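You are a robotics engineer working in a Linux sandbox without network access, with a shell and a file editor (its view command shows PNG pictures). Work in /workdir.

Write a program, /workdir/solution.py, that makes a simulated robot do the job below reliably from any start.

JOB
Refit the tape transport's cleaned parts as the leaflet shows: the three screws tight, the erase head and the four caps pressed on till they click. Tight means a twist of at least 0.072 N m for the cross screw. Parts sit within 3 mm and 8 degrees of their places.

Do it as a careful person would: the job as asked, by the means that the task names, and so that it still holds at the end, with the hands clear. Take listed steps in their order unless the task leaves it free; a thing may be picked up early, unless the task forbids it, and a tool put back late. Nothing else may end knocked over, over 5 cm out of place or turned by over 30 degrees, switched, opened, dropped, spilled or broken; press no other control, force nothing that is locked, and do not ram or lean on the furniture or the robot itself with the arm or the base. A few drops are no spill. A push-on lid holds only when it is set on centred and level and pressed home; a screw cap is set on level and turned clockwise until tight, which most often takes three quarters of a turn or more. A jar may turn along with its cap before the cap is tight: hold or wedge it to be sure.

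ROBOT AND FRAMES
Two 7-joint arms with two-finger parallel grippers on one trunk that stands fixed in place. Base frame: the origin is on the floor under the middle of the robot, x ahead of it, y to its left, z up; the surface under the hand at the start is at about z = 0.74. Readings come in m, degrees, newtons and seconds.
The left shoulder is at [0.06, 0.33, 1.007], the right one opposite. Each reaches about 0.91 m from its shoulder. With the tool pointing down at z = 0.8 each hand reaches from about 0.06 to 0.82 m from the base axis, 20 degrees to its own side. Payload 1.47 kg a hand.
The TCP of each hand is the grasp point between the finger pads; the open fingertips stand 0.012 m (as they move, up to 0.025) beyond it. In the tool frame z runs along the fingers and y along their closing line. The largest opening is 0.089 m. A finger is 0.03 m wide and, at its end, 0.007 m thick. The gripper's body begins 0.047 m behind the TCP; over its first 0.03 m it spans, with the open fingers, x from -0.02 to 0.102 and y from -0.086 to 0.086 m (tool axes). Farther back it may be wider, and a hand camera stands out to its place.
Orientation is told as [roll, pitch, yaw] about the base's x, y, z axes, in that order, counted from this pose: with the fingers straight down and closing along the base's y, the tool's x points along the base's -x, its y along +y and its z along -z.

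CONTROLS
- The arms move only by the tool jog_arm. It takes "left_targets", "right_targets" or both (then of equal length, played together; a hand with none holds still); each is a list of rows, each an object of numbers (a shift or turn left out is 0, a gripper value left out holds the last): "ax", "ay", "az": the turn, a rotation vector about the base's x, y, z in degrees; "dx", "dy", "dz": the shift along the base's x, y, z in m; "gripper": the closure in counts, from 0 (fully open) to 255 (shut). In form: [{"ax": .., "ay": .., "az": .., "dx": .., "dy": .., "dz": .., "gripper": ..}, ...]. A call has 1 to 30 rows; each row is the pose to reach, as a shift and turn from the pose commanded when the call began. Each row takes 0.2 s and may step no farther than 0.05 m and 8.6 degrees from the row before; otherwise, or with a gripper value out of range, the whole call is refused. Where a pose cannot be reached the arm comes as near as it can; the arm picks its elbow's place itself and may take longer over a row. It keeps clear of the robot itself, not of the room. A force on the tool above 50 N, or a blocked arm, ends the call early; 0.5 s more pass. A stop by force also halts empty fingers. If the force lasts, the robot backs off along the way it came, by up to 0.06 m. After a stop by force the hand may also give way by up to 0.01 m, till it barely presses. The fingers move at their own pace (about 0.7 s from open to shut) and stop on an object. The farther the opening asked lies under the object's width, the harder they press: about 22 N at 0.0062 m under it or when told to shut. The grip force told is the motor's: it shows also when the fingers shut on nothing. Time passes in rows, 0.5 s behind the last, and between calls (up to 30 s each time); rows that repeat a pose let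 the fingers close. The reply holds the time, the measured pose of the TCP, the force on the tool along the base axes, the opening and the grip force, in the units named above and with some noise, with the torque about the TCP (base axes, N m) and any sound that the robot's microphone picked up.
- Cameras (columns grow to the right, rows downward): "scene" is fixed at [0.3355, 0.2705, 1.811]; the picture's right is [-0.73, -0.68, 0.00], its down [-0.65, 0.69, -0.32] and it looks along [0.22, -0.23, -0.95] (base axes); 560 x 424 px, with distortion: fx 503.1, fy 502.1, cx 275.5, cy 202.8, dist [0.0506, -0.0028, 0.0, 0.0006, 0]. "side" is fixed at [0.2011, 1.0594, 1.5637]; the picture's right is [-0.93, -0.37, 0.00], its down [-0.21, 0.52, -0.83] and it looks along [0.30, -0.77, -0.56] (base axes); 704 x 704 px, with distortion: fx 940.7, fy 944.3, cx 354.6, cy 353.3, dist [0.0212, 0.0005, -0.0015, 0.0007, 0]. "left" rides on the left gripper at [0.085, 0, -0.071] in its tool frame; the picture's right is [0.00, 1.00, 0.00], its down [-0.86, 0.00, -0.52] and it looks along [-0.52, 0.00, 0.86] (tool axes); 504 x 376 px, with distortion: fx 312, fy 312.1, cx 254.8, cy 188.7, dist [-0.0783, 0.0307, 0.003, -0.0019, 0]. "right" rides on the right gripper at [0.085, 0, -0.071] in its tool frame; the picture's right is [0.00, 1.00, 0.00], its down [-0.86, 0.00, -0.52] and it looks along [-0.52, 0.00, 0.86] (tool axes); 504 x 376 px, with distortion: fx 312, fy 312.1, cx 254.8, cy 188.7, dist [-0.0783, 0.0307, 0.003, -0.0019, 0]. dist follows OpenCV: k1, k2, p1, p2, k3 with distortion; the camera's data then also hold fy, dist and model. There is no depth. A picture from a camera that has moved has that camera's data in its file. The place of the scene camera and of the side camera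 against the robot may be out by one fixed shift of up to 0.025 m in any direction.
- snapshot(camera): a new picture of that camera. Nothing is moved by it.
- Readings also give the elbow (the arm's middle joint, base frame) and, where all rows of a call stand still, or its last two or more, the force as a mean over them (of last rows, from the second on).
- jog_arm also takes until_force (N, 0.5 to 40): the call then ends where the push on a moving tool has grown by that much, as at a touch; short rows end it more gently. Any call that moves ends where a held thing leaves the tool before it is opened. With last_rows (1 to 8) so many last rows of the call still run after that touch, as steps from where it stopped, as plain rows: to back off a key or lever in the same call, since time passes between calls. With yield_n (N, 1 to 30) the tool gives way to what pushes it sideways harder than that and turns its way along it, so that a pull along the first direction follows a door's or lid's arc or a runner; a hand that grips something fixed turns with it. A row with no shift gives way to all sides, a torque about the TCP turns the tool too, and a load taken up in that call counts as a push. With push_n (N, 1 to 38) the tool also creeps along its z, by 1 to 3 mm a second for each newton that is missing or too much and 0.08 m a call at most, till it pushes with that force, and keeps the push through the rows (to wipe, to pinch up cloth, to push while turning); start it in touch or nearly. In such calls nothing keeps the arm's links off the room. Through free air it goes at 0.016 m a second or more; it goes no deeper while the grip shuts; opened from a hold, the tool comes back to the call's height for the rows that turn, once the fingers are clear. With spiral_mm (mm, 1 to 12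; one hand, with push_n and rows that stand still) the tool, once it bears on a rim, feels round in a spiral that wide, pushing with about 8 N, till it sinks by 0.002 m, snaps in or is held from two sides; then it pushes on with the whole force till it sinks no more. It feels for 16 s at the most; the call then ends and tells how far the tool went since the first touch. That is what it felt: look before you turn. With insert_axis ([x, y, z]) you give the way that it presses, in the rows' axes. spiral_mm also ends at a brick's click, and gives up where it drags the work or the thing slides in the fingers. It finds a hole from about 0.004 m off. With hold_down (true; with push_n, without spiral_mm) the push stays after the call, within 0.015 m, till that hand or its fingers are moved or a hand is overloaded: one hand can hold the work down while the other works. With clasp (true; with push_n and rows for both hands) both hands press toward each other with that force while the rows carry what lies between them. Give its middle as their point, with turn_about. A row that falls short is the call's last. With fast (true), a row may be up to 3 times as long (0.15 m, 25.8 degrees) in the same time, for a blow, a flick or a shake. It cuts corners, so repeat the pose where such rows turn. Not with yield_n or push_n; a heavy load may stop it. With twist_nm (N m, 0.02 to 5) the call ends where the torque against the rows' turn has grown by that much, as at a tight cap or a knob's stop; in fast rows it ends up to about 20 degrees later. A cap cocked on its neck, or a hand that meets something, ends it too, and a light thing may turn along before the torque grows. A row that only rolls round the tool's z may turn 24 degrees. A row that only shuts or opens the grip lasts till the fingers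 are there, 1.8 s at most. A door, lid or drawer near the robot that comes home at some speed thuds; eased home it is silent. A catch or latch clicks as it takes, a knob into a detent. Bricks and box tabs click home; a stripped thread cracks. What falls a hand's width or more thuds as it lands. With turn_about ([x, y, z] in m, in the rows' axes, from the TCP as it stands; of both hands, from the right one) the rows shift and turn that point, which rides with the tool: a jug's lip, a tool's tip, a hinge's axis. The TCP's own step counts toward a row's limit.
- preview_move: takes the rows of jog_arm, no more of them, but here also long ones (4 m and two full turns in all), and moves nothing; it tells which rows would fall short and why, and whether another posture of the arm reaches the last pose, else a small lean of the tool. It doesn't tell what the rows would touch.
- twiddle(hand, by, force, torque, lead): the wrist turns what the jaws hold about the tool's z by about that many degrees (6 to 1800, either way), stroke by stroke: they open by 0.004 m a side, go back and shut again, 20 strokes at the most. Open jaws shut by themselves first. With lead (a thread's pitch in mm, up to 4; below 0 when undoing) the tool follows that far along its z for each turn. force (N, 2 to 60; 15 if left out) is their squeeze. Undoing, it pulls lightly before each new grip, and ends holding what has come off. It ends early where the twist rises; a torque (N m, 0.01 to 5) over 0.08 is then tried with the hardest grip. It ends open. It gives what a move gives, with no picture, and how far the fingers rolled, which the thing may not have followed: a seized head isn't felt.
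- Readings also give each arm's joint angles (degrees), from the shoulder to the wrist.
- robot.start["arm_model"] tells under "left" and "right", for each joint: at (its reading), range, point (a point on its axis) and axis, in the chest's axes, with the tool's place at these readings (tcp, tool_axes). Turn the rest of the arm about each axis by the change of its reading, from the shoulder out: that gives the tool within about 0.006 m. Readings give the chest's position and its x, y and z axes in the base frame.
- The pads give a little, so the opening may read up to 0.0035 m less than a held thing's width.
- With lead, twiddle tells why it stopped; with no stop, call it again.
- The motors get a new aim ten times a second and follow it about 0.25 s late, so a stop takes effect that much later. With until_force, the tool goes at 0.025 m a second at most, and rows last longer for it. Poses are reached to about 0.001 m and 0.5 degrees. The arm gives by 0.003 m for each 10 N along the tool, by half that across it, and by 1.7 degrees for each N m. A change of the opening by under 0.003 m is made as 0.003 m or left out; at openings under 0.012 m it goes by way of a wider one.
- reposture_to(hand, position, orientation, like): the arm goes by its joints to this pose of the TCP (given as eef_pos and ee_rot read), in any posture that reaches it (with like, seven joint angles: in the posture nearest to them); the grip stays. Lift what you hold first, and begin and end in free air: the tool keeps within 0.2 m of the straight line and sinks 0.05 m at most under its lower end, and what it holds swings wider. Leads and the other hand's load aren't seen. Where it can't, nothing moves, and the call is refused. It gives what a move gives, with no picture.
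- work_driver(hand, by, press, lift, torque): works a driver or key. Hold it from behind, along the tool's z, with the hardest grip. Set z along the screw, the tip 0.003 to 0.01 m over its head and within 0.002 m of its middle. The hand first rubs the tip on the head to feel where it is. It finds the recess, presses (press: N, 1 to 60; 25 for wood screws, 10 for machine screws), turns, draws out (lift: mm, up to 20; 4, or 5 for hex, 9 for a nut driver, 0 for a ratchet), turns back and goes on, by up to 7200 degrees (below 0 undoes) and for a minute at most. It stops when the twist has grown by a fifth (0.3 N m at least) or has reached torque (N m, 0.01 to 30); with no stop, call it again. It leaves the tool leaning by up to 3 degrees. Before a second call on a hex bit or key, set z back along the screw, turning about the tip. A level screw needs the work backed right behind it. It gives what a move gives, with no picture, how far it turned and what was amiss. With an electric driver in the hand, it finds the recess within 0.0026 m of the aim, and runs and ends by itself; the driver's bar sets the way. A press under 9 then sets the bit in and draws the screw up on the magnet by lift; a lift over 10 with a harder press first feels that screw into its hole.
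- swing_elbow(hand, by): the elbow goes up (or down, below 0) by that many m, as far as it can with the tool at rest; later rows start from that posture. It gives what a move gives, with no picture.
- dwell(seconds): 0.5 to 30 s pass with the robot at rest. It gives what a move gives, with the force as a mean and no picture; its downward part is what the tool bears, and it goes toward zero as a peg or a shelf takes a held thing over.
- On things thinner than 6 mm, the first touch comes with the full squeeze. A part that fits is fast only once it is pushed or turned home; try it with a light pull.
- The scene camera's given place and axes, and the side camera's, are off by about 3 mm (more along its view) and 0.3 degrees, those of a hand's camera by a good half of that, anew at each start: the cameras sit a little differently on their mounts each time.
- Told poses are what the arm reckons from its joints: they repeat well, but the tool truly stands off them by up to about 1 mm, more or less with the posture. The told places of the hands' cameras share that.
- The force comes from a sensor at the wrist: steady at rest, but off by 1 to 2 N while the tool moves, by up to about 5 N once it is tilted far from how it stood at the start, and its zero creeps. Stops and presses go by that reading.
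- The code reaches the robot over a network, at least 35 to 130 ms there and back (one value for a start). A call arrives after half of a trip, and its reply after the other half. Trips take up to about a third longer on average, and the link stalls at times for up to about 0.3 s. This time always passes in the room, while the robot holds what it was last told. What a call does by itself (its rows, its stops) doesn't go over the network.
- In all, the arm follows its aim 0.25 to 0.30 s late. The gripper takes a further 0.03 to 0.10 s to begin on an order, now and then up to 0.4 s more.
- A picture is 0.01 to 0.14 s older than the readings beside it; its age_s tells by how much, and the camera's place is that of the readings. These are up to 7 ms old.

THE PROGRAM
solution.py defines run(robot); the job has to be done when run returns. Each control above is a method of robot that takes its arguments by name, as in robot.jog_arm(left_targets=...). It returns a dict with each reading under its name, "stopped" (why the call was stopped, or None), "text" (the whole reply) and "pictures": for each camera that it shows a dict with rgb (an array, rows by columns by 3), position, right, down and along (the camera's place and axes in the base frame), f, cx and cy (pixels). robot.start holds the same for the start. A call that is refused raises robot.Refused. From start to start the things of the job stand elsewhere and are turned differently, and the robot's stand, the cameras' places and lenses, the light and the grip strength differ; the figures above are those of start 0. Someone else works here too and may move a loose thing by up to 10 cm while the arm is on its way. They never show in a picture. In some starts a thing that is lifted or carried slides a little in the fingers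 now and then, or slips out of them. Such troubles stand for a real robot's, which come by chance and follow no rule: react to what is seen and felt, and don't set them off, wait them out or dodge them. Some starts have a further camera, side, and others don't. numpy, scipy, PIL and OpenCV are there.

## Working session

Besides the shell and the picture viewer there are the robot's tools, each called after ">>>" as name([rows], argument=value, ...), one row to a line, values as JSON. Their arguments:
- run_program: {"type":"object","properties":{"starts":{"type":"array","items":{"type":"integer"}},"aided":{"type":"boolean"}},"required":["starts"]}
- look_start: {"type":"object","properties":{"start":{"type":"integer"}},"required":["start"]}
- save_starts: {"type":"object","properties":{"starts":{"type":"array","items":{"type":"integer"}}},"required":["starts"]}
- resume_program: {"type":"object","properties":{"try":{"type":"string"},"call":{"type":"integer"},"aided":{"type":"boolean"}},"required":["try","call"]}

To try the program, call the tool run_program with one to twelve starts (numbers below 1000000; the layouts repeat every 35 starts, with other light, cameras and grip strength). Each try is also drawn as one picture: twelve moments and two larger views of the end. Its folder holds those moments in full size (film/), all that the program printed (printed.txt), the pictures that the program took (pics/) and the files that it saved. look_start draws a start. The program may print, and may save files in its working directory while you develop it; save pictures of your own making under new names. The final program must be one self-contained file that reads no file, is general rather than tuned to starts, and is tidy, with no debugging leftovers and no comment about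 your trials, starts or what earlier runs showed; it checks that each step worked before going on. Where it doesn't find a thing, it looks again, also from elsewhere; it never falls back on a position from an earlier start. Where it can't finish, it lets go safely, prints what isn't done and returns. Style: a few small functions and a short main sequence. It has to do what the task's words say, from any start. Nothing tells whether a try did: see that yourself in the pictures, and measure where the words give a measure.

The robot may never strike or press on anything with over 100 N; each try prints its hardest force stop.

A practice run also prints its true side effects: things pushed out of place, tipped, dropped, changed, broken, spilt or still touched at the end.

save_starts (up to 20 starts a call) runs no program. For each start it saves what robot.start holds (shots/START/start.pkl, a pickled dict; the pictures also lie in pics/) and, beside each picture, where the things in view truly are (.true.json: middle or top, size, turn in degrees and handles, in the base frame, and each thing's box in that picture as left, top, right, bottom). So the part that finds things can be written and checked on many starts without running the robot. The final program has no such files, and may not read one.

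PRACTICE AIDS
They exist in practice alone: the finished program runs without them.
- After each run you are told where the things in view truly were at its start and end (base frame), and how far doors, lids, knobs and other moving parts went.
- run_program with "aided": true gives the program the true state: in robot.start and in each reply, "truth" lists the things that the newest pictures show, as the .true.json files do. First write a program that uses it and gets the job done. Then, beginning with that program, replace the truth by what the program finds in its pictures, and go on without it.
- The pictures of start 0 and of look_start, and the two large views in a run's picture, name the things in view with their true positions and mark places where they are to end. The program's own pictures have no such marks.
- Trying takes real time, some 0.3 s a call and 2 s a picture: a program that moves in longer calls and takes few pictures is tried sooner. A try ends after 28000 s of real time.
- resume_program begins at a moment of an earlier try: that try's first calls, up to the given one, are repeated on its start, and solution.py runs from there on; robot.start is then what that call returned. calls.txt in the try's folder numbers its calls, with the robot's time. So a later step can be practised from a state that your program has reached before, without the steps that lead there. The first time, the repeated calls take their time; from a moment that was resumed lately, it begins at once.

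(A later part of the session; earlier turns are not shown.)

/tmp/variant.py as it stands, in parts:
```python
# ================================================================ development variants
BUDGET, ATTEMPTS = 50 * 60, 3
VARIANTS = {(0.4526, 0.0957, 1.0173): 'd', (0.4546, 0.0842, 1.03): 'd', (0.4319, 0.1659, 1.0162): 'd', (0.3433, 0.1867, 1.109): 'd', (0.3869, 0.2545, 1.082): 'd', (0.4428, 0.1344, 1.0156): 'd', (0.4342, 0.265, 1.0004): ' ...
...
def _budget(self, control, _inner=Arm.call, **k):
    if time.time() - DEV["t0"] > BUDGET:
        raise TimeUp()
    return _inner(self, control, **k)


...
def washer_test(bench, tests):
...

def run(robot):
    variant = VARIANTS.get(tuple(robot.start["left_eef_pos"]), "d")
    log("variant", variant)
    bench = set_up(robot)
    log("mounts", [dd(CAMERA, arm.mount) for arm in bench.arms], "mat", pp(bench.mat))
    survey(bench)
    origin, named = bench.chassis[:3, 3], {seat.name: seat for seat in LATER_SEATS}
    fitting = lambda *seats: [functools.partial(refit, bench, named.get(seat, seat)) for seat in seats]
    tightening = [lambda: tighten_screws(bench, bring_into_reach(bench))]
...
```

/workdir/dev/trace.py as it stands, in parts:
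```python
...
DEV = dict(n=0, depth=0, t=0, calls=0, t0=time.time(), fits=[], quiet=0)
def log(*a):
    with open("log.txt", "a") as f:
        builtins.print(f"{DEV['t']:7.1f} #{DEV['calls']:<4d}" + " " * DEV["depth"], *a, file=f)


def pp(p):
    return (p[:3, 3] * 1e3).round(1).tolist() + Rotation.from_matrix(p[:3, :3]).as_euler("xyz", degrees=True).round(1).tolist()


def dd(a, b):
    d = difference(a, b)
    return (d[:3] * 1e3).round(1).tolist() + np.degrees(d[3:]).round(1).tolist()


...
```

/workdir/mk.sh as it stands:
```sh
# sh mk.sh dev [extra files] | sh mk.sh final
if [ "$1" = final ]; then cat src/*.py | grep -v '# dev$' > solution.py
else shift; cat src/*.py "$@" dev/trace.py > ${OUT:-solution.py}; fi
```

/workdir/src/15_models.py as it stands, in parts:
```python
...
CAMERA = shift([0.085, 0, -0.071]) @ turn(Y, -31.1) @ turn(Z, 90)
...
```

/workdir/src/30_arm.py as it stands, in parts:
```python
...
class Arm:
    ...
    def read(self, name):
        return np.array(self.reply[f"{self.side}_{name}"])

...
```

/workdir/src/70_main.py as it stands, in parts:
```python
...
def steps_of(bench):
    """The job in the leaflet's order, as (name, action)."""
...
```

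```bash
cd /workdir && cat src/60_driver.py dev/trace.py src/25_kinds.py
```

```text
# ---------------------------------------------------------------- the screwdriver

RAILS = at(-90.7, -380.3, 6.6) @ turn(Z, 90.25) @ turn(Y, 86.9)
HANDLE_WIDTH, DRIVING_REACH, HOVER, STROKE, TIGHT = 0.0315, 0.673, 18, 244, 0.12
SIGHTING_BIAS = 0.0013  # The tip looks this much farther from the camera than it is.


def across_handle(station):
    """The driver in a hand that holds it from the side, so many mm from its tip."""
    return at(station, 0, 15) @ turn(Y, -90)


def end_meeting(sign):
    """A handover between a hand that holds the driver from the side and one behind it: tool poses and holds by arm."""
    beside, behind = at(480, 30 * sign, 970) @ turn(X, -30 * sign) @ facing(90 * sign), at(0, 0, 178) @ DOWN @ turn(Z, 90 * sign)
    return {sign: (beside, across_handle(125)), -sign: (beside @ across_handle(125) @ inverse(behind), behind)}


def side_meeting():
    """A handover between two hands that face each other across the handle."""
    right = at(450, 0, 970) @ turn(X, 90) @ facing(0)
    return {-1: (right, across_handle(170)), 1: (right @ at(45, 0, 30) @ turn(X, 180), across_handle(125))}


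def meetings_for(worker):
    """The handovers that take the driver from the right hand, which lifts it, into a hold from behind."""
    return [end_meeting(-1)] if worker.sign > 0 else [side_meeting(), end_meeting(1)]


def sight_driver(arm, views):
    """Corrects how the driver sits in the hand, by its blade. Only from behind does its tip show, which tells the pitch."""
    guess, views = arm.held.pose, [copy.copy(view) for view in views]
    for view in views:
        view.pose, view.screens = arm.mount, [(fingers(arm.width), np.eye(4)), (HANDLE, guess @ at(0, 0, 2))]
    pitches = range(-4, 5) if guess[2, 3] > 0.1 else [0]
    guesses = [turn(np.cross(guess[:3, 2], Y), skew) @ turn(Y, pitch) @ guess for skew in (0, -1.5, 1.5, -3, 3) for pitch in pitches]
    slack = leeway((0.3, 0.3, 0.05), 0, guess) + leeway(0, (1, 0.2 * len(pitches), 1), lever=apply(guess, BLADE.middle))
    pose, agreement = best_fit(BLADE, guesses, views, slack, favour=1)
    if agreement.mean() < 0.2:
        raise Trouble("the screwdriver does not sit in the fingers as it was taken")
    arm.held.pose = pose


def hand_over(bench, meeting, step):
    """Passes the driver to the other hand, a step on or back in the chain of handovers."""
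    giver = next(arm for arm in bench.arms if arm.held)
    taker, (station, hold), (target, new_hold) = giver.other, meeting[giver.sign], meeting[-giver.sign]
    giver.travel(station @ hold @ inverse(giver.held.pose))
    sight_driver(giver, [giver.look()])
    target = giver.pose @ giver.held.pose @ inverse(station @ hold) @ target
    taker.travel(target @ at(0, 0, -70), 0.05)
    try:
        if taker.touch(target, 5, 0.005) and taker.touch(target, 5):
            raise Trouble("the hand met the screwdriver too early")
        take(taker, Thing(SCREWDRIVER, new_hold), HANDLE_WIDTH, "screwdriver")
        giver.held, bench.handovers = None, bench.handovers + step
        giver.grip(0.05)
    finally:
        free = giver if taker.held else taker
        free.go(free.aim @ at(0, 0, -70))
        free.park()


def pass_driver(bench, meetings, count):
    """Passes the driver on or back till so many of the handovers lie behind it."""
    while step := int(np.sign(count - bench.handovers)):
        hand_over(bench, meetings[bench.handovers + min(step, 0)], step)


def fetch_driver(bench, hold):
    driver, bench.handovers = locate(bench, SCREWDRIVER), 0
    pick(driver, bench.arms[1], driver.pose @ inverse(hold), Thing(SCREWDRIVER, hold), HANDLE_WIDTH, 0.046)


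def stow_driver(bench):
    """Lays the driver between its rails."""
    arm, home = bench.arms[1], bench.mat @ RAILS
    arm.travel(raised(home @ inverse(arm.held.pose), 60))
    sight_driver(arm, [arm.look()])
    lay_down(arm, home)


def stroke_poses(arm, point):
    """The tool's poses in a clockwise stroke with the driver's tip at a point, leaning no more than the arm's reach asks."""
    blade, outward = shift(arm.held.pose[:3, 3]), unit((point - arm.shoulder) * [1, 1, 0])
    blade[:3, :3] = Rotation.align_vectors([-arm.held.pose[:3, 2]], [Z])[0].as_matrix()
    rolls = np.array([facing(arm.bearing(point) - roll) for roll in np.linspace(-STROKE / 2, STROKE / 2, 31)])
    for lean in range(15):
        tools = shift(point) @ turn(np.cross(outward, Z), lean) @ rolls @ inverse(blade)
        if np.isfinite(arm.effort(raised(tools, HOVER))).all():
            return tools
    raise Trouble("a screw is out of reach")


def aim_driver(arm, spot):
    """Brings the driver over a spot of the chassis and sights both anew; gives that spot in the base frame."""
    bench, views = arm.bench, [arm.look()]
    arm.travel(raised(stroke_poses(arm, apply(bench.chassis, spot))[0], HOVER))
    views.append(arm.look())
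    sight_driver(arm, views)
    sight_chassis(bench, views[1:], [(DRIVER, arm.pose @ arm.held.pose)])
    return apply(bench.chassis, spot) - SIGHTING_BIAS * arm.aim[:3, 0]


def gauge(arm):
    """Measures how far the driver's tip stands out, by a light touch on the plate of the chassis."""
    spot = aim_driver(arm, np.array([22, 28, 30]) * MM) - 0.03 * Z
    tool = stroke_poses(arm, spot)[0]
    arm.move(between(arm.aim, raised(tool, 18), 0.02))
    if not arm.touch(raised(tool, -15), 3, 0.002):
        raise Trouble("the screwdriver's tip meets nothing")
    arm.held.pose = shift(Z * (apply(arm.pose, arm.held.pose[:3, 3]) - spot)[2]) @ arm.held.pose
    arm.go(raised(tool, 30 + HOVER))


def stroke(arm, head):
    """Sets the driver on a screw and turns it clockwise; tells whether the twist stopped it with the screw right down."""
    tools, tip = stroke_poses(arm, head), arm.held.pose[:3, 3]
    arm.align(raised(tools[0], 2.5), tip, 0.0009)
    arm.touch(raised(tools[0], -9), 4)
    log("touch", (apply(arm.pose, tip) - head) / MM)  # dev
    spin, inward = np.radians(STROKE) * tools[0][:3, :3] @ -arm.held.pose[:3, 2], 0.002 * (giving_way(arm, head) + Z)
    rows = [row_of(np.r_[(tool - tools[0])[:3, 3] + min(6 * share, 1) * inward, share * spin])
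            for tool, share in zip(tools, np.linspace(0, 1, len(tools)))]
    stopped = arm.call("jog_arm", **{f"{arm.side}_targets": rows[1:]}, push_n=10, twist_nm=TIGHT)
    depth = (head - apply(arm.pose, tip))[2] / MM
    log("end", (apply(arm.pose, tip) - head) / MM, "rolled", (swing(arm.pose[:3, 0], tools[0][:3, 0], Z) + 30) % 360 - 30)  # dev
    draw_out(arm, head)
    return "torque" in (stopped or "") and 4 < depth < 6.8


def draw_out(arm, head):
    """Lifts the driver clear of a screw."""
    arm.aim = arm.pose
    arm.go(raised(arm.aim, HOVER + (head - apply(arm.aim, arm.held.pose[:3, 3]))[2] / MM), step=0.012)


def work(arm, head):
    """Leaves a screw to the robot's own driving, which feels for the recess; tells whether it came tight."""
    arm.align(raised(stroke_poses(arm, head)[0], 3), arm.held.pose[:3, 3], 0.0009)
    try:
        stopped = arm.call("work_driver", hand=arm.side, by=270, press=12, lift=4, torque=TIGHT)
    except Trouble:
        stopped = arm.call("dwell", seconds=0.5)
    draw_out(arm, head)
    return "twist has grown" in (stopped or "")


def tighten(arm, seat):
    """Drives a screw that stands in its hole till the twist shows that it is tight."""
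    head = apply(seat.pose, 0.0193 * Z)
    for strokes in (11, 6):
        gauge(arm)
        if any(drive(arm, aim_driver(arm, head)) for drive in [stroke] * strokes + [work] * 2):
            return
    raise Trouble(f"the {seat.name} does not come tight")


def tighten_screws(bench, worker):
    """Fetches the driver, tightens the screws and puts it back."""
    slack, meetings, last = [seat for seat in SCREW_SEATS if seat in bench.fitted], meetings_for(worker), None
    for tries_left in range(ATTEMPTS, -1, -1):
        try:
            if not any(arm.held for arm in bench.arms):
                fetch_driver(bench, meetings[0][-1][1])
            while slack and tries_left > 1:
                pass_driver(bench, meetings, len(meetings))
                tighten(worker, slack[0])
                slack.pop(0)
            pass_driver(bench, meetings, 0)
            stow_driver(bench)
        except Trouble as trouble:
            last = trouble
            back_off(bench)
        else:
            if not slack:
                return
            break
    raise Trouble(last)


# ---------------------------------------------------------------- moving the chassis

def in_the_way(bench, points, shifts, margins):
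    """For each shift of the chassis, which points it would come nearer to than their margins."""
    places = apply(inverse(bench.chassis), points - shifts[:, None, None] * np.linspace(0, 1, 12)[:, None, None])
    gaps = (abs(places[..., :2]) - [0.12, 0.085]).max(-1)
    return gaps.min(1) < np.minimum(margins, gaps[:, 0] - MM)


def crowded_parts(bench, shifts):
    middles = np.reshape([apply(part.pose, part.shape.middle) for part in bench.loose], (-1, 3))
    return in_the_way(bench, middles, shifts, [min(part.shape.radius, 0.03) + 0.015 for part in bench.loose])


def choose_worker(bench):
    """The arm that is to drive the screws, and the shift of the chassis that brings them into its reach."""
    holes = apply(bench.chassis, [seat.pose[:3, 3] for seat in SCREW_SEATS])
    shifts = np.array([[x, y, 0] for x in range(-150, 1, 5) for y in range(-150, 151, 5)]) * MM
    lengths = np.linalg.norm(shifts, axis=1)
    spans = np.array([np.linalg.norm((holes + shifts[:, None] - arm.shoulder)[..., :2], axis=2).max(1) for arm in bench.arms])
    cost = (lengths > 0) + lengths / 0.03 + (np.maximum(spans - DRIVING_REACH, 0) / 0.015) ** 2
    cost += 50 * in_the_way(bench, apply(bench.mat, HOLDERS.corners[::5]), shifts, 0.015).any(1)
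    cost += crowded_parts(bench, shifts) @ [6 if part.kind is THRUST_WASHER else 1.5 for part in bench.loose]
    side, best = cheapest(cost + [[0], [0.3]], "screws")
    return bench.arms[side], shifts[best]


def clear_way(bench, way):
    """Sets aside the parts that a shift of the chassis would push."""
    taken = [(CHASSIS, shift(share * way) @ bench.chassis) for share in (0.5, 1)]
    for _ in range(8):
        part = next(itertools.compress(bench.loose, crowded_parts(bench, way[None])[0]), None)
        if part is None:
            return
        set_aside(bench, part, taken)
    raise Trouble("parts keep lying in the way of the chassis")


def drag(bench, way):
    """Slides the chassis over the mat by its drum."""
    for _ in range(3):
        goal, spot = bench.chassis[:3, 3] + way, apply(bench.chassis, at(-20, 42, 2.5)[:3, 3])
        clear_way(bench, way)
        sight_chassis(bench, close_look(bench, spot))
        tools = nose_down(apply(bench.chassis, at(-20, 42, 2.5)[:3, 3]), 0.0575)
        cost = Room(bench).strain(tools, 0.07) + [arm.effort(arm.above(shift(way) @ tools, 0.875), 1) for arm in bench.arms]
        side, best = cheapest(cost + abs(tools[:, :3, 0] @ unit(way)), "chassis")
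        arm, tool = bench.arms[side], tools[best]
        arm.travel(raised(tool, 40), 0.07)
        arm.touch(tool, 5, 0.004)
        take(arm, None, 0.0575, "drum")
        for _ in range(2):
            arm.touch(shift(way - (arm.pose - tool)[:3, 3] * [1, 1, 0]) @ arm.aim, 38, 0.004)
        bench.chassis = shift((arm.pose - tool)[:3, 3] * [1, 1, 0]) @ bench.chassis
        arm.grip(0.07)
        lift(arm, 40)
        survey(bench)
        way = (goal - bench.chassis[:3, 3]) * [1, 1, 0]
        if np.linalg.norm(way) < 0.012:
            return
    raise Trouble("the chassis does not slide")


def bring_into_reach(bench):
    """Slides the chassis to where an arm can drive its screws, if need be; gives that arm."""
    worker, way = choose_worker(bench)
    if np.linalg.norm(way) > 0.008:
        drag(bench, way)
    return worker


def put_back(bench, origin):
    way = (origin - bench.chassis[:3, 3]) * [1, 1, 0]
    if np.linalg.norm(way) > 0.04:
        drag(bench, way)


# ================================================================ development tracing
import builtins, pickle, time, traceback, sys, warnings
warnings.simplefilter("ignore", UserWarning)
np.set_printoptions(suppress=True, linewidth=200, precision=4)
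DEV = dict(n=0, depth=0, t=0, calls=0, t0=time.time(), fits=[], quiet=0)


def log(*a):
    with open("log.txt", "a") as f:
        builtins.print(f"{DEV['t']:7.1f} #{DEV['calls']:<4d}" + " " * DEV["depth"], *a, file=f)


def pp(p):
    return (p[:3, 3] * 1e3).round(1).tolist() + Rotation.from_matrix(p[:3, :3]).as_euler("xyz", degrees=True).round(1).tolist()


def dd(a, b):
    d = difference(a, b)
    return (d[:3] * 1e3).round(1).tolist() + np.degrees(d[3:]).round(1).tolist()


NAMES = {id(v): k for k, v in list(globals().items()) if isinstance(v, Shape)}
NAMES.update({id(k.shape): k.name for k in LOOSE_KINDS})


def brief(x):
    if isinstance(x, (Seat, Kind)):
        return x.name
    if isinstance(x, Arm):
        return x.side[0].upper()
    if isinstance(x, Thing):
        return f"<{x.kind.name} {pp(x.pose)} {np.round(getattr(x, 'note', ()), 2).tolist()}>"
    if isinstance(x, np.ndarray):
        return str(pp(x)) if x.shape == (4, 4) else str((x * 1e3).round(1).tolist()) if x.size < 7 else "arr"
    if isinstance(x, (tuple, list)):
        return "(" + ", ".join(brief(v) for v in x[:6]) + ")"
    if isinstance(x, (float, np.floating)):
        return f"{x:.4g}"
    return str(x) if isinstance(x, (int, str, bool, np.bool_)) or x is None else "."


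def traced(name, owner=None, show=True):
    inner = getattr(owner, name) if owner else globals()[name]

    def outer(*a, **k):
        log(name, *[brief(x) for x in a] if show else [], *[f"{n}={brief(v)}" for n, v in k.items()])
        DEV["depth"] += 1
        c0 = time.process_time()
        try:
            out = inner(*a, **k)
            cpu = time.process_time() - c0
            if out is not None or cpu > 20:
                log("->", brief(out), f"cpu {cpu:.0f}" * (cpu > 3))
            return out
        except Exception as e:
            if not getattr(e, "told", 0):
                log("!!", type(e).__name__, e, "" if isinstance(e, Trouble) else traceback.format_exc(limit=-4))
                e.told = 1
            raise
        finally:
            DEV["depth"] -= 1
    setattr(owner, name, outer) if owner else globals().__setitem__(name, outer)


def _call(self, control, _inner=Arm.call, **k):
    before, tool_before = self.read('joint angles'), self.pose
    out = _inner(self, control, **k)
    DEV["t"] = self.reply["t"]
    DEV["calls"] += 1
    text = " | ".join(l for l in self.reply["text"].split("\n") if not l.startswith(("left_", "right_", "t:", "chest", "left joints", "right joints")))
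    text = text.replace("the force on the tool changed by as much as was asked; the commanded pose now lies on the row's line, as far along as the tool got", "FORCE")
    opts = {n: v for n, v in k.items() if not n.endswith("targets") and n not in ("hand", "position", "orientation", "like")}
    rows = k.get(self.side + "_targets", [])
    if control == 'swing_elbow':
        log('swing', k, before.tolist(), self.read('joint angles').tolist(), 'tool moved', dd(tool_before, self.pose))
    if text or opts or out or (rows and "gripper" in rows[0] and len(rows) == 2) or abs(self.read("contact_force")).max() > 6:
        log(f". {self.side[0].upper()} {control[:4]} {len(rows)} {opts} {(self.read('eef_pos') * 1e3).round(1).tolist()} F{self.read('contact_force').tolist()} T{self.read('wrist_torque').tolist()} w{self.width * 1e3:.1f}/{self.read('finger_force')}", text[:400])
    with open("moves.txt", "a") as f:
        builtins.print(DEV["t"], DEV["calls"], self.side[0], control, len(rows), pp(self.pose), self.read("joint angles").tolist(), self.read("contact_force").tolist(), self.width, round(time.time() - DEV["t0"]), file=f)
    return out


def _look(self, _inner=Arm.look):
    snapshot, got = self.robot.snapshot, {}

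    class Spy:
        def snapshot(_, **k):
            got.update(snapshot(**k))
            return got
    robot, self.robot = self.robot, Spy()
    try:
        view = _inner(self)
    finally:
        self.robot = robot
    DEV["calls"] += 1
    view.n = DEV["n"]
    DEV["n"] += 1
    d = {k: v for k, v in self.reply.items() if k != "pictures"}
    d.update(pictures=got["pictures"], tool=self.pose, width=self.width, side=self.side, mount=self.mount, held=self.held and (self.held.kind.name, self.held.pose))
    if self.bench:
        b = self.bench
        d["bench"] = dict(mat=b.mat, chassis=b.chassis, loose=[(t.kind.name, t.pose) for t in b.loose], fitted=[(s.name, t.pose) for s, t in b.fitted.items()])
    pickle.dump(d, open(f"snap_{view.n:03d}_{self.side[0]}.pkl", "wb"))
    return view


def _best_fit(shape, guesses, views, *a, _inner=best_fit, **k):
    pose, agreement = _inner(shape, guesses, views, *a, **k)
    if not DEV["quiet"]:
        log(f"fit {NAMES.get(id(shape))} v{[getattr(v, 'n', -1) for v in views]} moved {dd(guesses[0], pose)} agree {agreement.mean():.2f} n{len(agreement)}")
        with open("fits.pkl", "ab") as f:
            pickle.dump((NAMES.get(id(shape)), [getattr(v, "n", -1) for v in views], guesses[0], pose), f)
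    return pose, agreement


def _recognise(*a, _inner=recognise):
    DEV["quiet"] += 1
    try:
        return _inner(*a)
    finally:
        DEV["quiet"] -= 1


def _take_stock(bench, views, doubt=0, _inner=take_stock):
    c0 = time.process_time()
    _inner(bench, views, doubt)
    log("stock v", views[0].n, "chassis", pp(bench.chassis), "missing", [k.name for k in LOOSE_KINDS for _ in range(bench.missing(k))], f"cpu {time.process_time() - c0:.0f}")


def _run(robot, _inner=run):
    try:
        _inner(robot)
    except Exception:
        log("CRASH", traceback.format_exc(limit=-5))
        builtins.print("CRASH")
    log("end; real", round(time.time() - DEV["t0"]), "cpu", round(time.process_time()))


Arm.call, Arm.look, best_fit, recognise, take_stock, run = _call, _look, _best_fit, _recognise, _take_stock, _run
for _name in "feel_in push_home misfit make_room survey inspect locate plan pick clear_way lay_down insert press sight_seat recover refit hand_over stow_driver gauge tighten stroke work aim_driver pass_driver fetch_driver tighten_screws choose_worker drag sight_driver".split():
    if _name in globals():
        traced(_name)


# ---------------------------------------------------------------- the parts and how they can be held

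UPRIGHT, UPSIDE_DOWN, ON_SIDE, ON_FACE = np.eye(4), turn(X, 180), turn(Y, 90), turn(X, 90)
PAD_SPOTS = [(0, 11), (0, 7), (0, 4), (0, 2)] + [(side * x, depth) for side in (-1, 1) for x, depth in ((7, 5), (12, 3.9))]


class Kind:
    """A sort of part: the ways it may lie or lean, the turns that leave it the same, and its holds.

    A hold is the pose of the spot between the pads, with y along their closing line, and the width there in mm."""

    def __init__(self, name, shape, count, holds, rests=(UPRIGHT,), leans=(), fold=24, reversible=False):
        self.name, self.shape, self.count, self.holds = name, shape, count, holds
        self.rests, self.leans, self.fold = list(rests), list(leans), fold
        flips = [UPRIGHT, shift(shape.middle) @ turn(Y, 180) @ shift(-shape.middle)][:1 + reversible]
        self.turns = np.array([turn(Z, 360 * i / fold) @ flip for i in range(fold) for flip in flips])

    def yaws(self, rest, step):
        """The different directions in which it can lie in a given way."""
        return [0] if self.fold > 2 and abs(rest[2, 2]) > 0.9 else range(0, 360, step)

    def levelled(self, pose):
        """The same pose of a round part, with its y axis level."""
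        return pose @ turn(Z, np.degrees(np.arctan2(pose[2, 1], pose[2, 0]))) if self.fold > 2 else pose

    def leaning(self, pose):
        """Whether it could not stay in such a pose on level ground."""
        return bool(min(angle((self.levelled(pose) @ self.turns)[:, 2, :3], rest[2, :3]).min() for rest in self.rests) > 4)

    def grips(self):
        """Poses of the part in the tool's frame, with the width and a cost for each."""
        rows = []
        for rank, (hold, width) in enumerate(self.holds):
            jaws, body = fingers(width * MM + 0.002), palm(width * MM)
            pitches = [0] if abs(hold[2, 1]) > 0.9 and self.fold > 2 else np.arange(0, 360, 7.5)
            for pitch, (x, depth) in itertools.product(pitches, PAD_SPOTS):
                grip = at(x, 0, fingertip(width * MM) / MM - depth) @ turn(Y, pitch) @ inverse(hold)
                points, tips = apply(grip, self.shape.edge_points[::3]), apply(inverse(grip), jaws.feet)
                gap = min(jaws.distance(points).min(), self.shape.distance(tips).min())
                if gap > 0.3 * MM and body.distance(points).min() > 0:
                    end_on = dot(unit(grip[:3, 3] - CAMERA[:3, 3]), grip[:3, 2]) ** 8
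                    rows.append((grip, width * MM, abs(x) / 20 + 3 / depth + 2 * end_on + rank / 2 / len(self.holds)))
        return [np.array(column) for column in zip(*rows)]


def endwise(length):
    """Holds by the two ends, either way round."""
    return [(at(0, 0, length / 2) @ turn(X, way), length) for way in (90, -90)]


def crosswise(spot, *widths):
    """Holds across a block, each way round."""
    return [(spot @ turn(Z, 90 * i), widths[i % 2]) for i in range(4)]


TRANSPORT = Kind("chassis", CHASSIS, 1, [], fold=1)
SCREWDRIVER = Kind("screwdriver", DRIVER, 1, [], [turn(Y, 86.9)], fold=1)
HEAD_DRUM = Kind("head drum", DRUM, 1, [(at(0, 0, 6) @ turn(Z, yaw), 57.5) for yaw in range(0, 180, 15)], fold=2)
TAKE_UP_REEL = Kind("take-up reel", reel(WHITE), 1, [(at(0, 0, 17), 19.1)])
SUPPLY_REEL = Kind("supply reel", reel(BLACK), 1, [(at(0, 0, 17), 19.1)])
AUDIO_HEAD = Kind("audio head", AUDIO, 1, crosswise(at(-3, 0, 25), 15.5, 17), [UPRIGHT, ON_FACE, inverse(ON_FACE)], fold=1)
IDLER_WHEEL = Kind("idler wheel", IDLER, 1, [(at(0, 0, 7), 32)], reversible=True)
THRUST_WASHER = Kind("thrust washer", WASHER, 2, [(at(0, 0, 1), 22), (at(0, 0, 2.4), 22)])
ERASE_HEAD = Kind("erase head", ERASE, 1, [(at(0, 0, 23) @ turn(Z, yaw) @ at(x, 0, 0), width) for x in (0, 4.5, -4.5)
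                                           for yaw, width in ((0, 13.6), (90, 17.6))] + endwise(32),
                  [ON_FACE, ON_SIDE, UPSIDE_DOWN, UPRIGHT], fold=2)
RETAINING_CAP = Kind("retaining cap", CAP, 4, [(at(0, 0, height), 13.7) for height in (7, 5, 9.5)] + endwise(11),
                     [UPRIGHT, UPSIDE_DOWN, ON_SIDE])
PINCH_ROLLER = Kind("pinch roller", PINCH, 1, [(at(0, 0, 13), 20.9), endwise(20)[0]], [UPRIGHT, ON_SIDE], reversible=True)
GUIDE_ROLLER = Kind("guide roller", GUIDE, 3, [(at(0, 0, 12), 16), (at(0, 0, 19), 16), endwise(22)[0]],
                    [UPRIGHT, ON_SIDE], reversible=True)
CROSS_SCREW = Kind("screw", SCREW, 3, [(at(0, 0, 17.7), 8.4), (at(0, 0, 4), 4.2), *endwise(19.3)],
                   [turn(Y, 82.5)], [turn(Y, 130)])
LOOSE_KINDS = [SCREWDRIVER, HEAD_DRUM, TAKE_UP_REEL, SUPPLY_REEL, AUDIO_HEAD, IDLER_WHEEL, THRUST_WASHER, ERASE_HEAD,
               RETAINING_CAP, PINCH_ROLLER, GUIDE_ROLLER, CROSS_SCREW]


class Thing:
    """One part and where it was last seen."""

    def __init__(self, kind, pose, merit=0.0):
        self.kind, self.shape, self.pose, self.merit = kind, kind.shape, pose, merit

    @property
    def middle(self):
        return apply(self.pose, self.shape.middle)


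class Seat:
    """A part's place on the chassis.

    The part first meets its post or hole `entry` mm higher, finds it from `play` mm aside and has found it `lead` mm
    farther down. It is felt in with `force` N and let go `drop` mm early. `base` is the seat of the part it goes through."""

    def __init__(self, name, kind, pose, entry, play=1.2, lead=6, force=6, drop=0, clicks=False, base=None):
        self.name, self.kind, self.pose, self.entry, self.play = name, kind, pose, entry, play
        self.lead, self.force, self.drop, self.clicks, self.base = lead, force, drop, clicks, base


def on_post(name, kind, post_name, height, **options):
    x, y, top, _ = POSTS[post_name]
    return Seat(name, kind, at(x, y, height), top + 1.5 - height, **options)


DRUM_SEAT = Seat("head drum", HEAD_DRUM, at(-20, 42, 16), 16.3, 0.7)
AUDIO_SEAT = Seat("audio head", AUDIO_HEAD, at(48, 58, 6), 7, 0.5, lead=3.5, force=4)
SCREW_SEATS = [Seat(name, CROSS_SCREW, at(*place), 12, 0.6, force=2.5, drop=3.5, base=base) for name, place, base in (
    ("audio head's screw", (64, 58, 5.9), AUDIO_SEAT), ("left drum screw", (-38, 42, 15.9), DRUM_SEAT),
    ("right drum screw", (-2, 42, 15.9), DRUM_SEAT))]
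WASHER_SEATS = [on_post(f"{name} washer", THRUST_WASHER, name, 2.1, force=4, drop=1.2) for name in ("supply", "take-up")]
LATER_SEATS = [Seat("erase head", ERASE_HEAD, at(-95, 56, 0), 10, 0.6, lead=1.5, force=10, drop=-2, clicks=True),
               *(on_post(name, GUIDE_ROLLER, name, 2.1) for name in POSTS if "guide" in name), *WASHER_SEATS,
               on_post("supply reel", SUPPLY_REEL, "supply", 4.1), on_post("take-up reel", TAKE_UP_REEL, "take-up", 4.1),
               on_post("pinch roller", PINCH_ROLLER, "pinch", 2.1), on_post("idler wheel", IDLER_WHEEL, "idler", 2.1),
               *(on_post(f"{name} cap", RETAINING_CAP, name, POSTS[name][2] - 6.1, lead=2.5, force=9, drop=-2, clicks=True)
                 for name in ("supply", "idler", "take-up", "pinch"))]
```

```bash
cd /workdir && python - <<'E'
s=open('dev/round3.py').read()
head=s[:s.index('def run(robot):')].replace("BUDGET, ATTEMPTS = 50 * 60, 3","BUDGET = 128 * 60")
head=head.replace('''    if time.time() - DEV["t0"] > BUDGET:''','''    if time.time() - DEV["t0"] > BUDGET:''')
tail='''def steps_of(bench, _inner=steps_of):
    steps = _inner(bench)
    log("mounts", [dd(CAMERA, arm.mount) for arm in bench.arms], "mat", pp(bench.mat))
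    if "w" in DEV["variant"]:
        def test():
            with contextlib.suppress(Trouble):
                washer_test(bench, [(8, 0.0212, 0), (8, 0, 0), (20, 0.0212, 0), (20, 0, 0), (8, 0.0205, 0), (30, 0, 0), (12, 0, 30)])
        steps = [("washer test", test)] + steps[1:2] + [s for s in steps if "washer" in s[0]] + steps[2:6] + steps[:1] + [s for s in steps[6:] if "washer" not in s[0]]
    return steps


def print(*a):
    log("PRINT", *a)
    if not a[0].startswith("Done") or "putting" in a[0] or "tighten" in a[0]:
        builtins.print(*a)


def run(robot, _inner=run):
    DEV["variant"] = VARIANTS.get(tuple(robot.start["left_eef_pos"]), "d")
    log("variant", DEV["variant"])
    try:
        _inner(robot)
    except TimeUp:
        print("time up")
    import resource
    log("peak MB", resource.getrusage(resource.RUSAGE_SELF).ru_maxrss // 1024)
'''
open('dev/round4.py','w').write(head+tail)
E
cat tools/variants.py; python tools/variants.py dev/round4.py w:18; OUT=/tmp/s4.py sh mk.sh dev /tmp/variant.py; sed -n 1,200p tools/mock.py | tail -60
(timeout 560 python tools/mock.py /tmp/s4.py 30 > /tmp/m30.txt 2>&1 &  timeout 560 python tools/mock.py /tmp/s4.py 2 > /tmp/m2.txt 2>&1; wait); tail -20 /tmp/m30.txt /tmp/m2.txt
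```

```text
"""python tools/variants.py dev/roundN.py driver:1,2,3 other:4 -> /tmp/variant.py"""
import sys,pickle
T={tuple(pickle.load(open(f'/workdir/shots/{n}/start.pkl','rb'))['left_eef_pos']):a.split(':')[0] for a in sys.argv[2:] for n in a.split(':')[1].split(',')}
open('/tmp/variant.py','w').write(open(sys.argv[1]).read().replace('VARIANT_TABLE',repr(T)))
        if s.held[a] and w>s.w[a]+.002:
            o=s.held[a][0]; s.held[a]=None
            if o!='chassis' and not(other and other[0] is o):
                m=s.seat_of(o)
                if m and m[2]<.0012 and m[3]<m[0].entry*MM:
                    o.seat=m[0]; up=o.pose if o.pose[2,2]>0 else o.pose@o.kind.turns[1]; o.pose=raised(shift(m[1][:3,3])@turn(Z,swing(X,up[:3,0],Z)),0); s.note('seated '+m[0].name)
                else:
                    drop=s.relief([o]).clearance(apply(o.pose,o.shape.feet)); o.pose=raised(o.pose,-drop*1e3); s.note(f'laid {o.kind.name} drop {drop*1e3:.1f}')
        elif not s.held[a] and w<s.w[a]:
            for o in s.objs+['chassis']:
                shape,pose=(CHASSIS,s.chassis) if o=='chassis' else (o.shape,o.pose)
                Q=apply(inverse(p)@pose,np.vstack([shape.edge_points,shape.skin_points])); tip=fingertip(s.w[a])
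                for _ in range(2):
                    m=(abs(Q[:,0])<.0147)&(Q[:,2]<tip)&(Q[:,2]>tip-.038)&(abs(Q[:,1])<s.w[a]/2+.001)
                    if m.sum()>3: tip=fingertip(np.ptp(Q[m,1]))
                if m.sum()>3 and np.ptp(Q[m,1])>w:
                    if o!='chassis':
                        o.seat=None
                        if not(other and other[0] is o): o.pose=shift(-p[:3,1]*(Q[m,1].max()+Q[m,1].min())/2)@o.pose
                        pose=o.pose
                    s.held[a]=(o,inverse(p)@pose); w=np.ptp(Q[m,1])-.0006; break
        if s.held[a] and w<.003: return
        s.w[a]=w
    def work_driver(s,hand,by,press,lift,torque):
        sc=s.screw_at(s.held[hand][0]); s.t+=30; sc.turned=min(sc.turned+by,1350); sc.pose[2,3]=PLATE_TOP+sc.seat.pose[2,3]-.0029*sc.turned/1350
        return s.reply('the twist has grown' if sc.turned>=1350 else None)
    def jog_arm(s,left_targets=None,right_targets=None,until_force=None,push_n=None,twist_nm=None):
        a,rows=('left',left_targets) if left_targets else ('right',right_targets); base=s.cmd[a]; last=np.zeros(6); stopped=None
        if not 0<len(rows)<=30: raise Refused('rows')
        steps=[np.array([r.get(k,0) for k in('dx','dy','dz','ax','ay','az')])*[1,1,1,*[np.pi/180]*3] for r in rows]; goals=[moved(base,x) for x in steps]
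        for p,q in zip([base]+goals,goals):
            d=difference(p,q); pure=np.linalg.norm(np.cross(d[3:],p[:3,2]))<.003 and np.linalg.norm(d[:3])<1e-4
            if np.linalg.norm(d[:3])>.05 or np.degrees(np.linalg.norm(d[3:]))>(24.01 if pure else 8.6): raise Refused(f'step too long {d}')
        ground=s.relief([h[0] for h in s.held.values() if h]); noise=shift(s.rng.normal(size=3)*.0002) if abs(steps[-1]).max()>0 and not until_force else np.eye(4)
        if s.held[a] and s.held[a][0]=='chassis': ground=s.bare
        for r,q in zip(rows,goals):
            J,span=s.arm[a].joints(q); s.t+=max(.2,np.linalg.norm((q-s.cmd[a])[:3,3])/.025*bool(until_force))
            if span>.6489 or abs(J[6])>175 and s.pics>1 or abs(J[4])>175 or abs(J[0])>175: s.note(f'UNREACHABLE {a} {pp(q)} {J.round()} {span:.3f}'); break
            for p in between(s.cmd[a],q,.0004 if until_force else .01):
                was=s.pose[a]; s.set(a,noise@p); s.cmd[a]=p; b=s.blocked(a,ground,was)
                if b and until_force and p[2,3]<=was[2,3]+1e-4:
                    stopped='force'
                    if b not in('seat','screw'): s.note(f'touch {b}')
                    break
                if b and not push_n and p[2,3]<was[2,3]+.0005 and np.linalg.norm((p-was)[:3,3])>.001: s.note(f'COLLISION {a} {b} at {pp(p)}')
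            if stopped: break
            if push_n and s.held[a] and s.screw_at(s.held[a][0]):
                o=s.held[a][0]; sc=s.screw_at(o); deg=np.degrees(np.linalg.norm(steps[0][3:]))
                if o.pose[2,3]<apply(sc.pose,.0193*Z)[2]-.0015: sc.turned+=deg; sc.pose=raised(sc.pose,-deg/1350*2.9); s.set(a,raised(s.pose[a],(apply(sc.pose,.0193*Z)[2]-.0028-o.pose[2,3])*1e3))
                if sc.turned>1350: stopped='the torque grew by the amount asked'; s.note('tight '+sc.seat.name); break
            if 'gripper' in r: s.fingers_to(a,FULL*(1-r['gripper']/255))
        s.t+=.6; return s.reply(stopped)
if __name__=='__main__':
    src=open(sys.argv[1]).read()
    for n in map(int,sys.argv[2].split(',')):
        d=f'/workdir/mock/{n}'; os.system(f'rm -rf {d}; mkdir -p {d}'); os.chdir(d); r=Robot(n); G={'__name__':'solution'}; t0=time.process_time(); print('== layout',n,flush=True)
        exec(compile(src,'solution.py','exec'),G)
        try: G['run'](r)
        except Exception: traceback.print_exc(limit=-6,file=sys.stdout)
        print(f'== layout {n}: t={r.t:.0f} calls {r.calls} pics {r.pics} cpu {time.process_time()-t0:.0f} seated',sum(bool(o.seat) for o in r.objs),'of 19; tight',[round(o.turned) for o in r.objs if o.kind is CROSS_SCREW],'driver off',round(apart(r.objs[0].pose,r.mat@RAILS)*1e3),'chassis off',((r.chassis-r.chassis0)[:2,3]*1e3).round(),flush=True)
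tail: option used in invalid context -- 2
```

```bash
cd /workdir && for n in 30 2; do tail -n 25 /tmp/m$n.txt | cut -c1-200; tail -n 4 mock/$n/log.txt; grep -c '!!' mock/$n/log.txt;  grep '!!' mock/$n/log.txt | head; done
```

```text
   MOCK t=533 tight audio head's screw
   MOCK t=546 touch load
   MOCK t=663 tight left drum screw
   MOCK t=674 touch load
   MOCK t=791 tight right drum screw
   MOCK t=872 touch load
   MOCK t=873 laid screwdriver drop -0.6
   MOCK t=991 touch load
   MOCK t=1000 tight audio head's screw
   MOCK t=1008 touch load
   MOCK t=1016 tight left drum screw
   MOCK t=1023 touch load
   MOCK t=1031 tight right drum screw
   MOCK t=1116 touch load
   MOCK t=1117 laid screwdriver drop -0.6
   MOCK t=1230 touch load
   MOCK t=1239 tight audio head's screw
   MOCK t=1247 touch load
   MOCK t=1255 tight left drum screw
   MOCK t=1263 touch load
   MOCK t=1271 tight right drum screw
Stopped, as the screwdriver does not sit in the fingers as it was taken. Not done: tightening the screws, erase head, left guide, middle guide, right guide, supply washer, take-up washer, supply reel,
   MOCK t=1355 touch load
   MOCK t=1356 laid screwdriver drop -0.4
== layout 30: t=1362 calls 944 pics 171 cpu 335 seated 5 of 19; tight [1366, 1366, 1366] driver off 293 chassis off [0. 0.]
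 1355.9 #940    . R jog_ 10 {'until_force': 4} [542.9, -219.7, 782.5] F[0.0, 0.0, 0.0] T[0.0, 0.0, 0.0] w32.1/0 
 1356.9 #941    . R jog_ 2 {} [542.9, -219.7, 782.5] F[0.0, 0.0, 0.0] T[0.0, 0.0, 0.0] w37.3/0 
 1361.7 #944  peak MB 374
 1361.7 #944  end; real 337 cpu 338
21
  845.1 #541     !! Trouble the screwdriver does not sit in the fingers as it was taken 
  848.8 #545     !! Trouble the screwdriver does not sit in the fingers as it was taken 
  852.5 #549     !! Trouble the screwdriver does not sit in the fingers as it was taken 
  856.2 #553     !! Trouble the screwdriver does not sit in the fingers as it was taken 
  859.9 #557     !! Trouble the screwdriver does not sit in the fingers as it was taken 
  863.6 #561     !! Trouble the screwdriver does not sit in the fingers as it was taken 
  865.3 #562   !! Trouble the screwdriver does not sit in the fingers as it was taken 
 1089.3 #729     !! Trouble the screwdriver does not sit in the fingers as it was taken 
 1093.0 #733     !! Trouble the screwdriver does not sit in the fingers as it was taken 
 1096.7 #737     !! Trouble the screwdriver does not sit in the fingers as it was taken 
== layout 2
   MOCK t=79 seated head drum
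   MOCK t=125 seated audio head
   MOCK t=163 touch load
   MOCK t=164 laid screw drop -0.3
   MOCK t=207 seated audio head's screw
   MOCK t=247 touch load
   MOCK t=248 laid screw drop -0.6
   MOCK t=282 seated left drum screw
   MOCK t=325 touch fingers
   MOCK t=326 seated right drum screw
   MOCK t=409 touch load
   MOCK t=494 laid screwdriver drop -0.6
   MOCK t=616 touch load
   MOCK t=701 laid screwdriver drop -0.3
   MOCK t=822 touch load
   MOCK t=907 laid screwdriver drop -0.6
Stopped, as the right arm has no free way. Not done: tightening the screws, erase head, left guide, middle guide, right guide, supply washer, take-up washer, supply reel, take-up reel, pinch roller, i
== layout 2: t=916 calls 671 pics 124 cpu 292 seated 5 of 19; tight [0, 0, 0] driver off 2 chassis off [0. 0.]
  909.4 #667  PRINT Stopped, as the right arm has no free way. Not done: tightening the screws, erase head, left guide, middle guide, right guide, supply washer, take-up washer, supply reel, take-up reel, pinch roller, idler wheel, supply cap, idler cap, take-up cap, pinch cap, putting the chassis back.
  909.4 #667  recover .
  916.4 #671  peak MB 374
  916.4 #671  end; real 294 cpu 294
15
  411.1 #295     !! Trouble the right arm has no free way 
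  418.6 #303     !! Trouble the right arm has no free way 
  426.1 #311     !! Trouble the right arm has no free way 
  433.6 #319     !! Trouble the right arm has no free way 
  496.4 #357   !! Trouble the right arm has no free way 
  618.0 #450     !! Trouble the right arm has no free way 
  625.5 #458     !! Trouble the right arm has no free way 
  633.0 #466     !! Trouble the right arm has no free way 
  640.5 #474     !! Trouble the right arm has no free way 
  703.3 #512   !! Trouble the right arm has no free way 
```

```bash
cd /workdir && awk '$1>395 && $1<420' mock/2/log.txt | cut -c1-220; echo; awk '$1>785 && $1<850' mock/30/log.txt | cut -c1-220; grep -n "STROKE" src_r3/60_driver.py; ls mock/2 | tail -5
```

```text
  397.7 #285   tighten R audio head's screw
  397.7 #285    gauge R
  397.7 #285     aim_driver R [22.0, 28.0, 30.0]
  405.8 #291      sight_driver R (., .)
  405.8 #291       fit BLADE v[47, 48] moved [11.7, -0.7, 0.4, 0.2, 3.8, 0.0] agree 0.67 n100
  405.8 #291      fit CHASSIS v[48] moved [1.0, -0.6, 0.1, -0.0, -0.0, -0.0] agree 0.61 n1343
  405.8 #291      -> [692.7, -183.3, 809.5] 
  409.5 #293     . R jog_ 18 {'until_force': 3} [692.8, -183.2, 956.5] F[0.0, 0.0, 0.0] T[0.0, 0.0, 0.0] w32.2/0 
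  411.1 #294    aim_driver R [64.0, 58.0, 25.2]
  411.1 #295     !! Trouble the right arm has no free way 
  411.1 #295   pass_driver . (., .) 2
  411.1 #295   tighten R audio head's screw
  411.1 #295    gauge R
  411.1 #295     aim_driver R [22.0, 28.0, 30.0]
  413.3 #299      sight_driver R (., .)
  413.3 #299       fit BLADE v[50, 51] moved [12.6, 0.0, 0.4, -0.0, 4.1, 0.0] agree 0.64 n100
  413.3 #299      fit CHASSIS v[51] moved [0.2, -0.0, -0.0, -0.0, -0.0, 0.1] agree 0.61 n1361
  413.3 #299      -> [692.9, -183.3, 809.5] 
  417.0 #301     . R jog_ 18 {'until_force': 3} [693.0, -183.2, 956.2] F[0.0, 0.0, 0.0] T[0.0, 0.0, 0.0] w32.2/0 
  418.6 #302    aim_driver R [64.0, 58.0, 25.2]
  418.6 #303     !! Trouble the right arm has no free way 
  418.6 #303   pass_driver . (., .) 2
  418.6 #303   tighten R audio head's screw
  418.6 #303    gauge R
  418.6 #303     aim_driver R [22.0, 28.0, 30.0]

  787.7 #507     . R jog_ 13 {'until_force': 4} [610.3, -23.8, 987.4] F[0.0, 0.0, 0.0] T[0.0, 0.0, 0.0] w32.2/0 
  787.7 #507     touch [-0.003  -0.0208 -3.7578]
  791.5 #508     . R jog_ 30 {'push_n': 10, 'twist_nm': 0.12} [609.6, -24.9, 986.9] F[0.0, 0.0, 0.0] T[0.0, 0.0, 0.0] w32.2/0 
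  791.5 #508     end [-0.81   -0.2834 -4.2578] rolled 130.16051815013537
  792.9 #509     -> True 
  792.9 #509   pass_driver . (., .) 0
  792.9 #509    hand_over . . -1
  797.5 #513     sight_driver R (.)
  797.5 #513      fit BLADE v[91] moved [12.5, 0.0, 0.4, -0.0, 4.1, -0.0] agree 0.66 n50
  806.6 #517     . L jog_ 15 {'until_force': 5} [480.0, 29.7, 970.1] F[0.0, 0.0, 0.0] T[0.0, 0.0, 0.0] w50.1/0 
  807.6 #518     . L jog_ 2 {} [480.0, 29.7, 970.1] F[0.0, 0.0, 0.0] T[0.0, 0.0, 0.0] w29.2/0 
  808.6 #519     . R jog_ 2 {} [480.0, -22.4, 982.8] F[0.0, 0.0, 0.0] T[0.0, 0.0, 0.0] w50.1/0 
  814.0 #522    hand_over . . -1
  820.2 #526     sight_driver L (.)
  820.2 #526      fit BLADE v[92] moved [0.0, -0.8, 0.1, 0.2, -0.0, -0.3] agree 0.51 n40
  828.9 #530     . R jog_ 16 {'until_force': 5} [450.2, -0.2, 970.3] F[0.0, 0.0, 0.0] T[0.0, 0.0, 0.0] w50.1/0 
  829.9 #531     . R jog_ 2 {} [450.2, -0.2, 970.3] F[0.0, 0.0, 0.0] T[0.0, 0.0, 0.0] w32.1/0 
  830.9 #532     . L jog_ 2 {} [495.0, 30.0, 970.0] F[0.0, 0.0, 0.0] T[0.0, 0.0, 0.0] w50.1/0 
  837.5 #536   stow_driver .
  845.1 #541    sight_driver R (.)
  845.1 #541     fit BLADE v[93] moved [-0.0, 1.1, 0.0, -0.1, -0.0, 0.4] agree 0.18 n16
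  845.1 #541     !! Trouble the screwdriver does not sit in the fingers as it was taken 
  846.8 #542   pass_driver . (., .) 0
  846.8 #542   stow_driver .
  848.8 #545    sight_driver R (.)
  848.8 #545     fit BLADE v[94] moved [-0.0, 1.1, 0.0, -0.1, -0.0, 0.4] agree 0.18 n16
  848.8 #545     !! Trouble the screwdriver does not sit in the fingers as it was taken 
6:HANDLE_WIDTH, DRIVING_REACH, HOVER, STROKE, TIGHT = 0.0315, 0.673, 18, 190, 0.12
88:    rolls = np.array([facing(arm.bearing(point) - roll) for roll in np.linspace(-STROKE / 2, STROKE / 2, 24)])
123:    spin, inward = np.radians(STROKE) * tools[0][:3, :3] @ -arm.held.pose[:3, 2], 0.002 * (giving_way(arm, head) + Z)
snap_119_r.pkl
snap_120_r.pkl
snap_121_r.pkl
snap_122_l.pkl
snap_123_r.pkl
```

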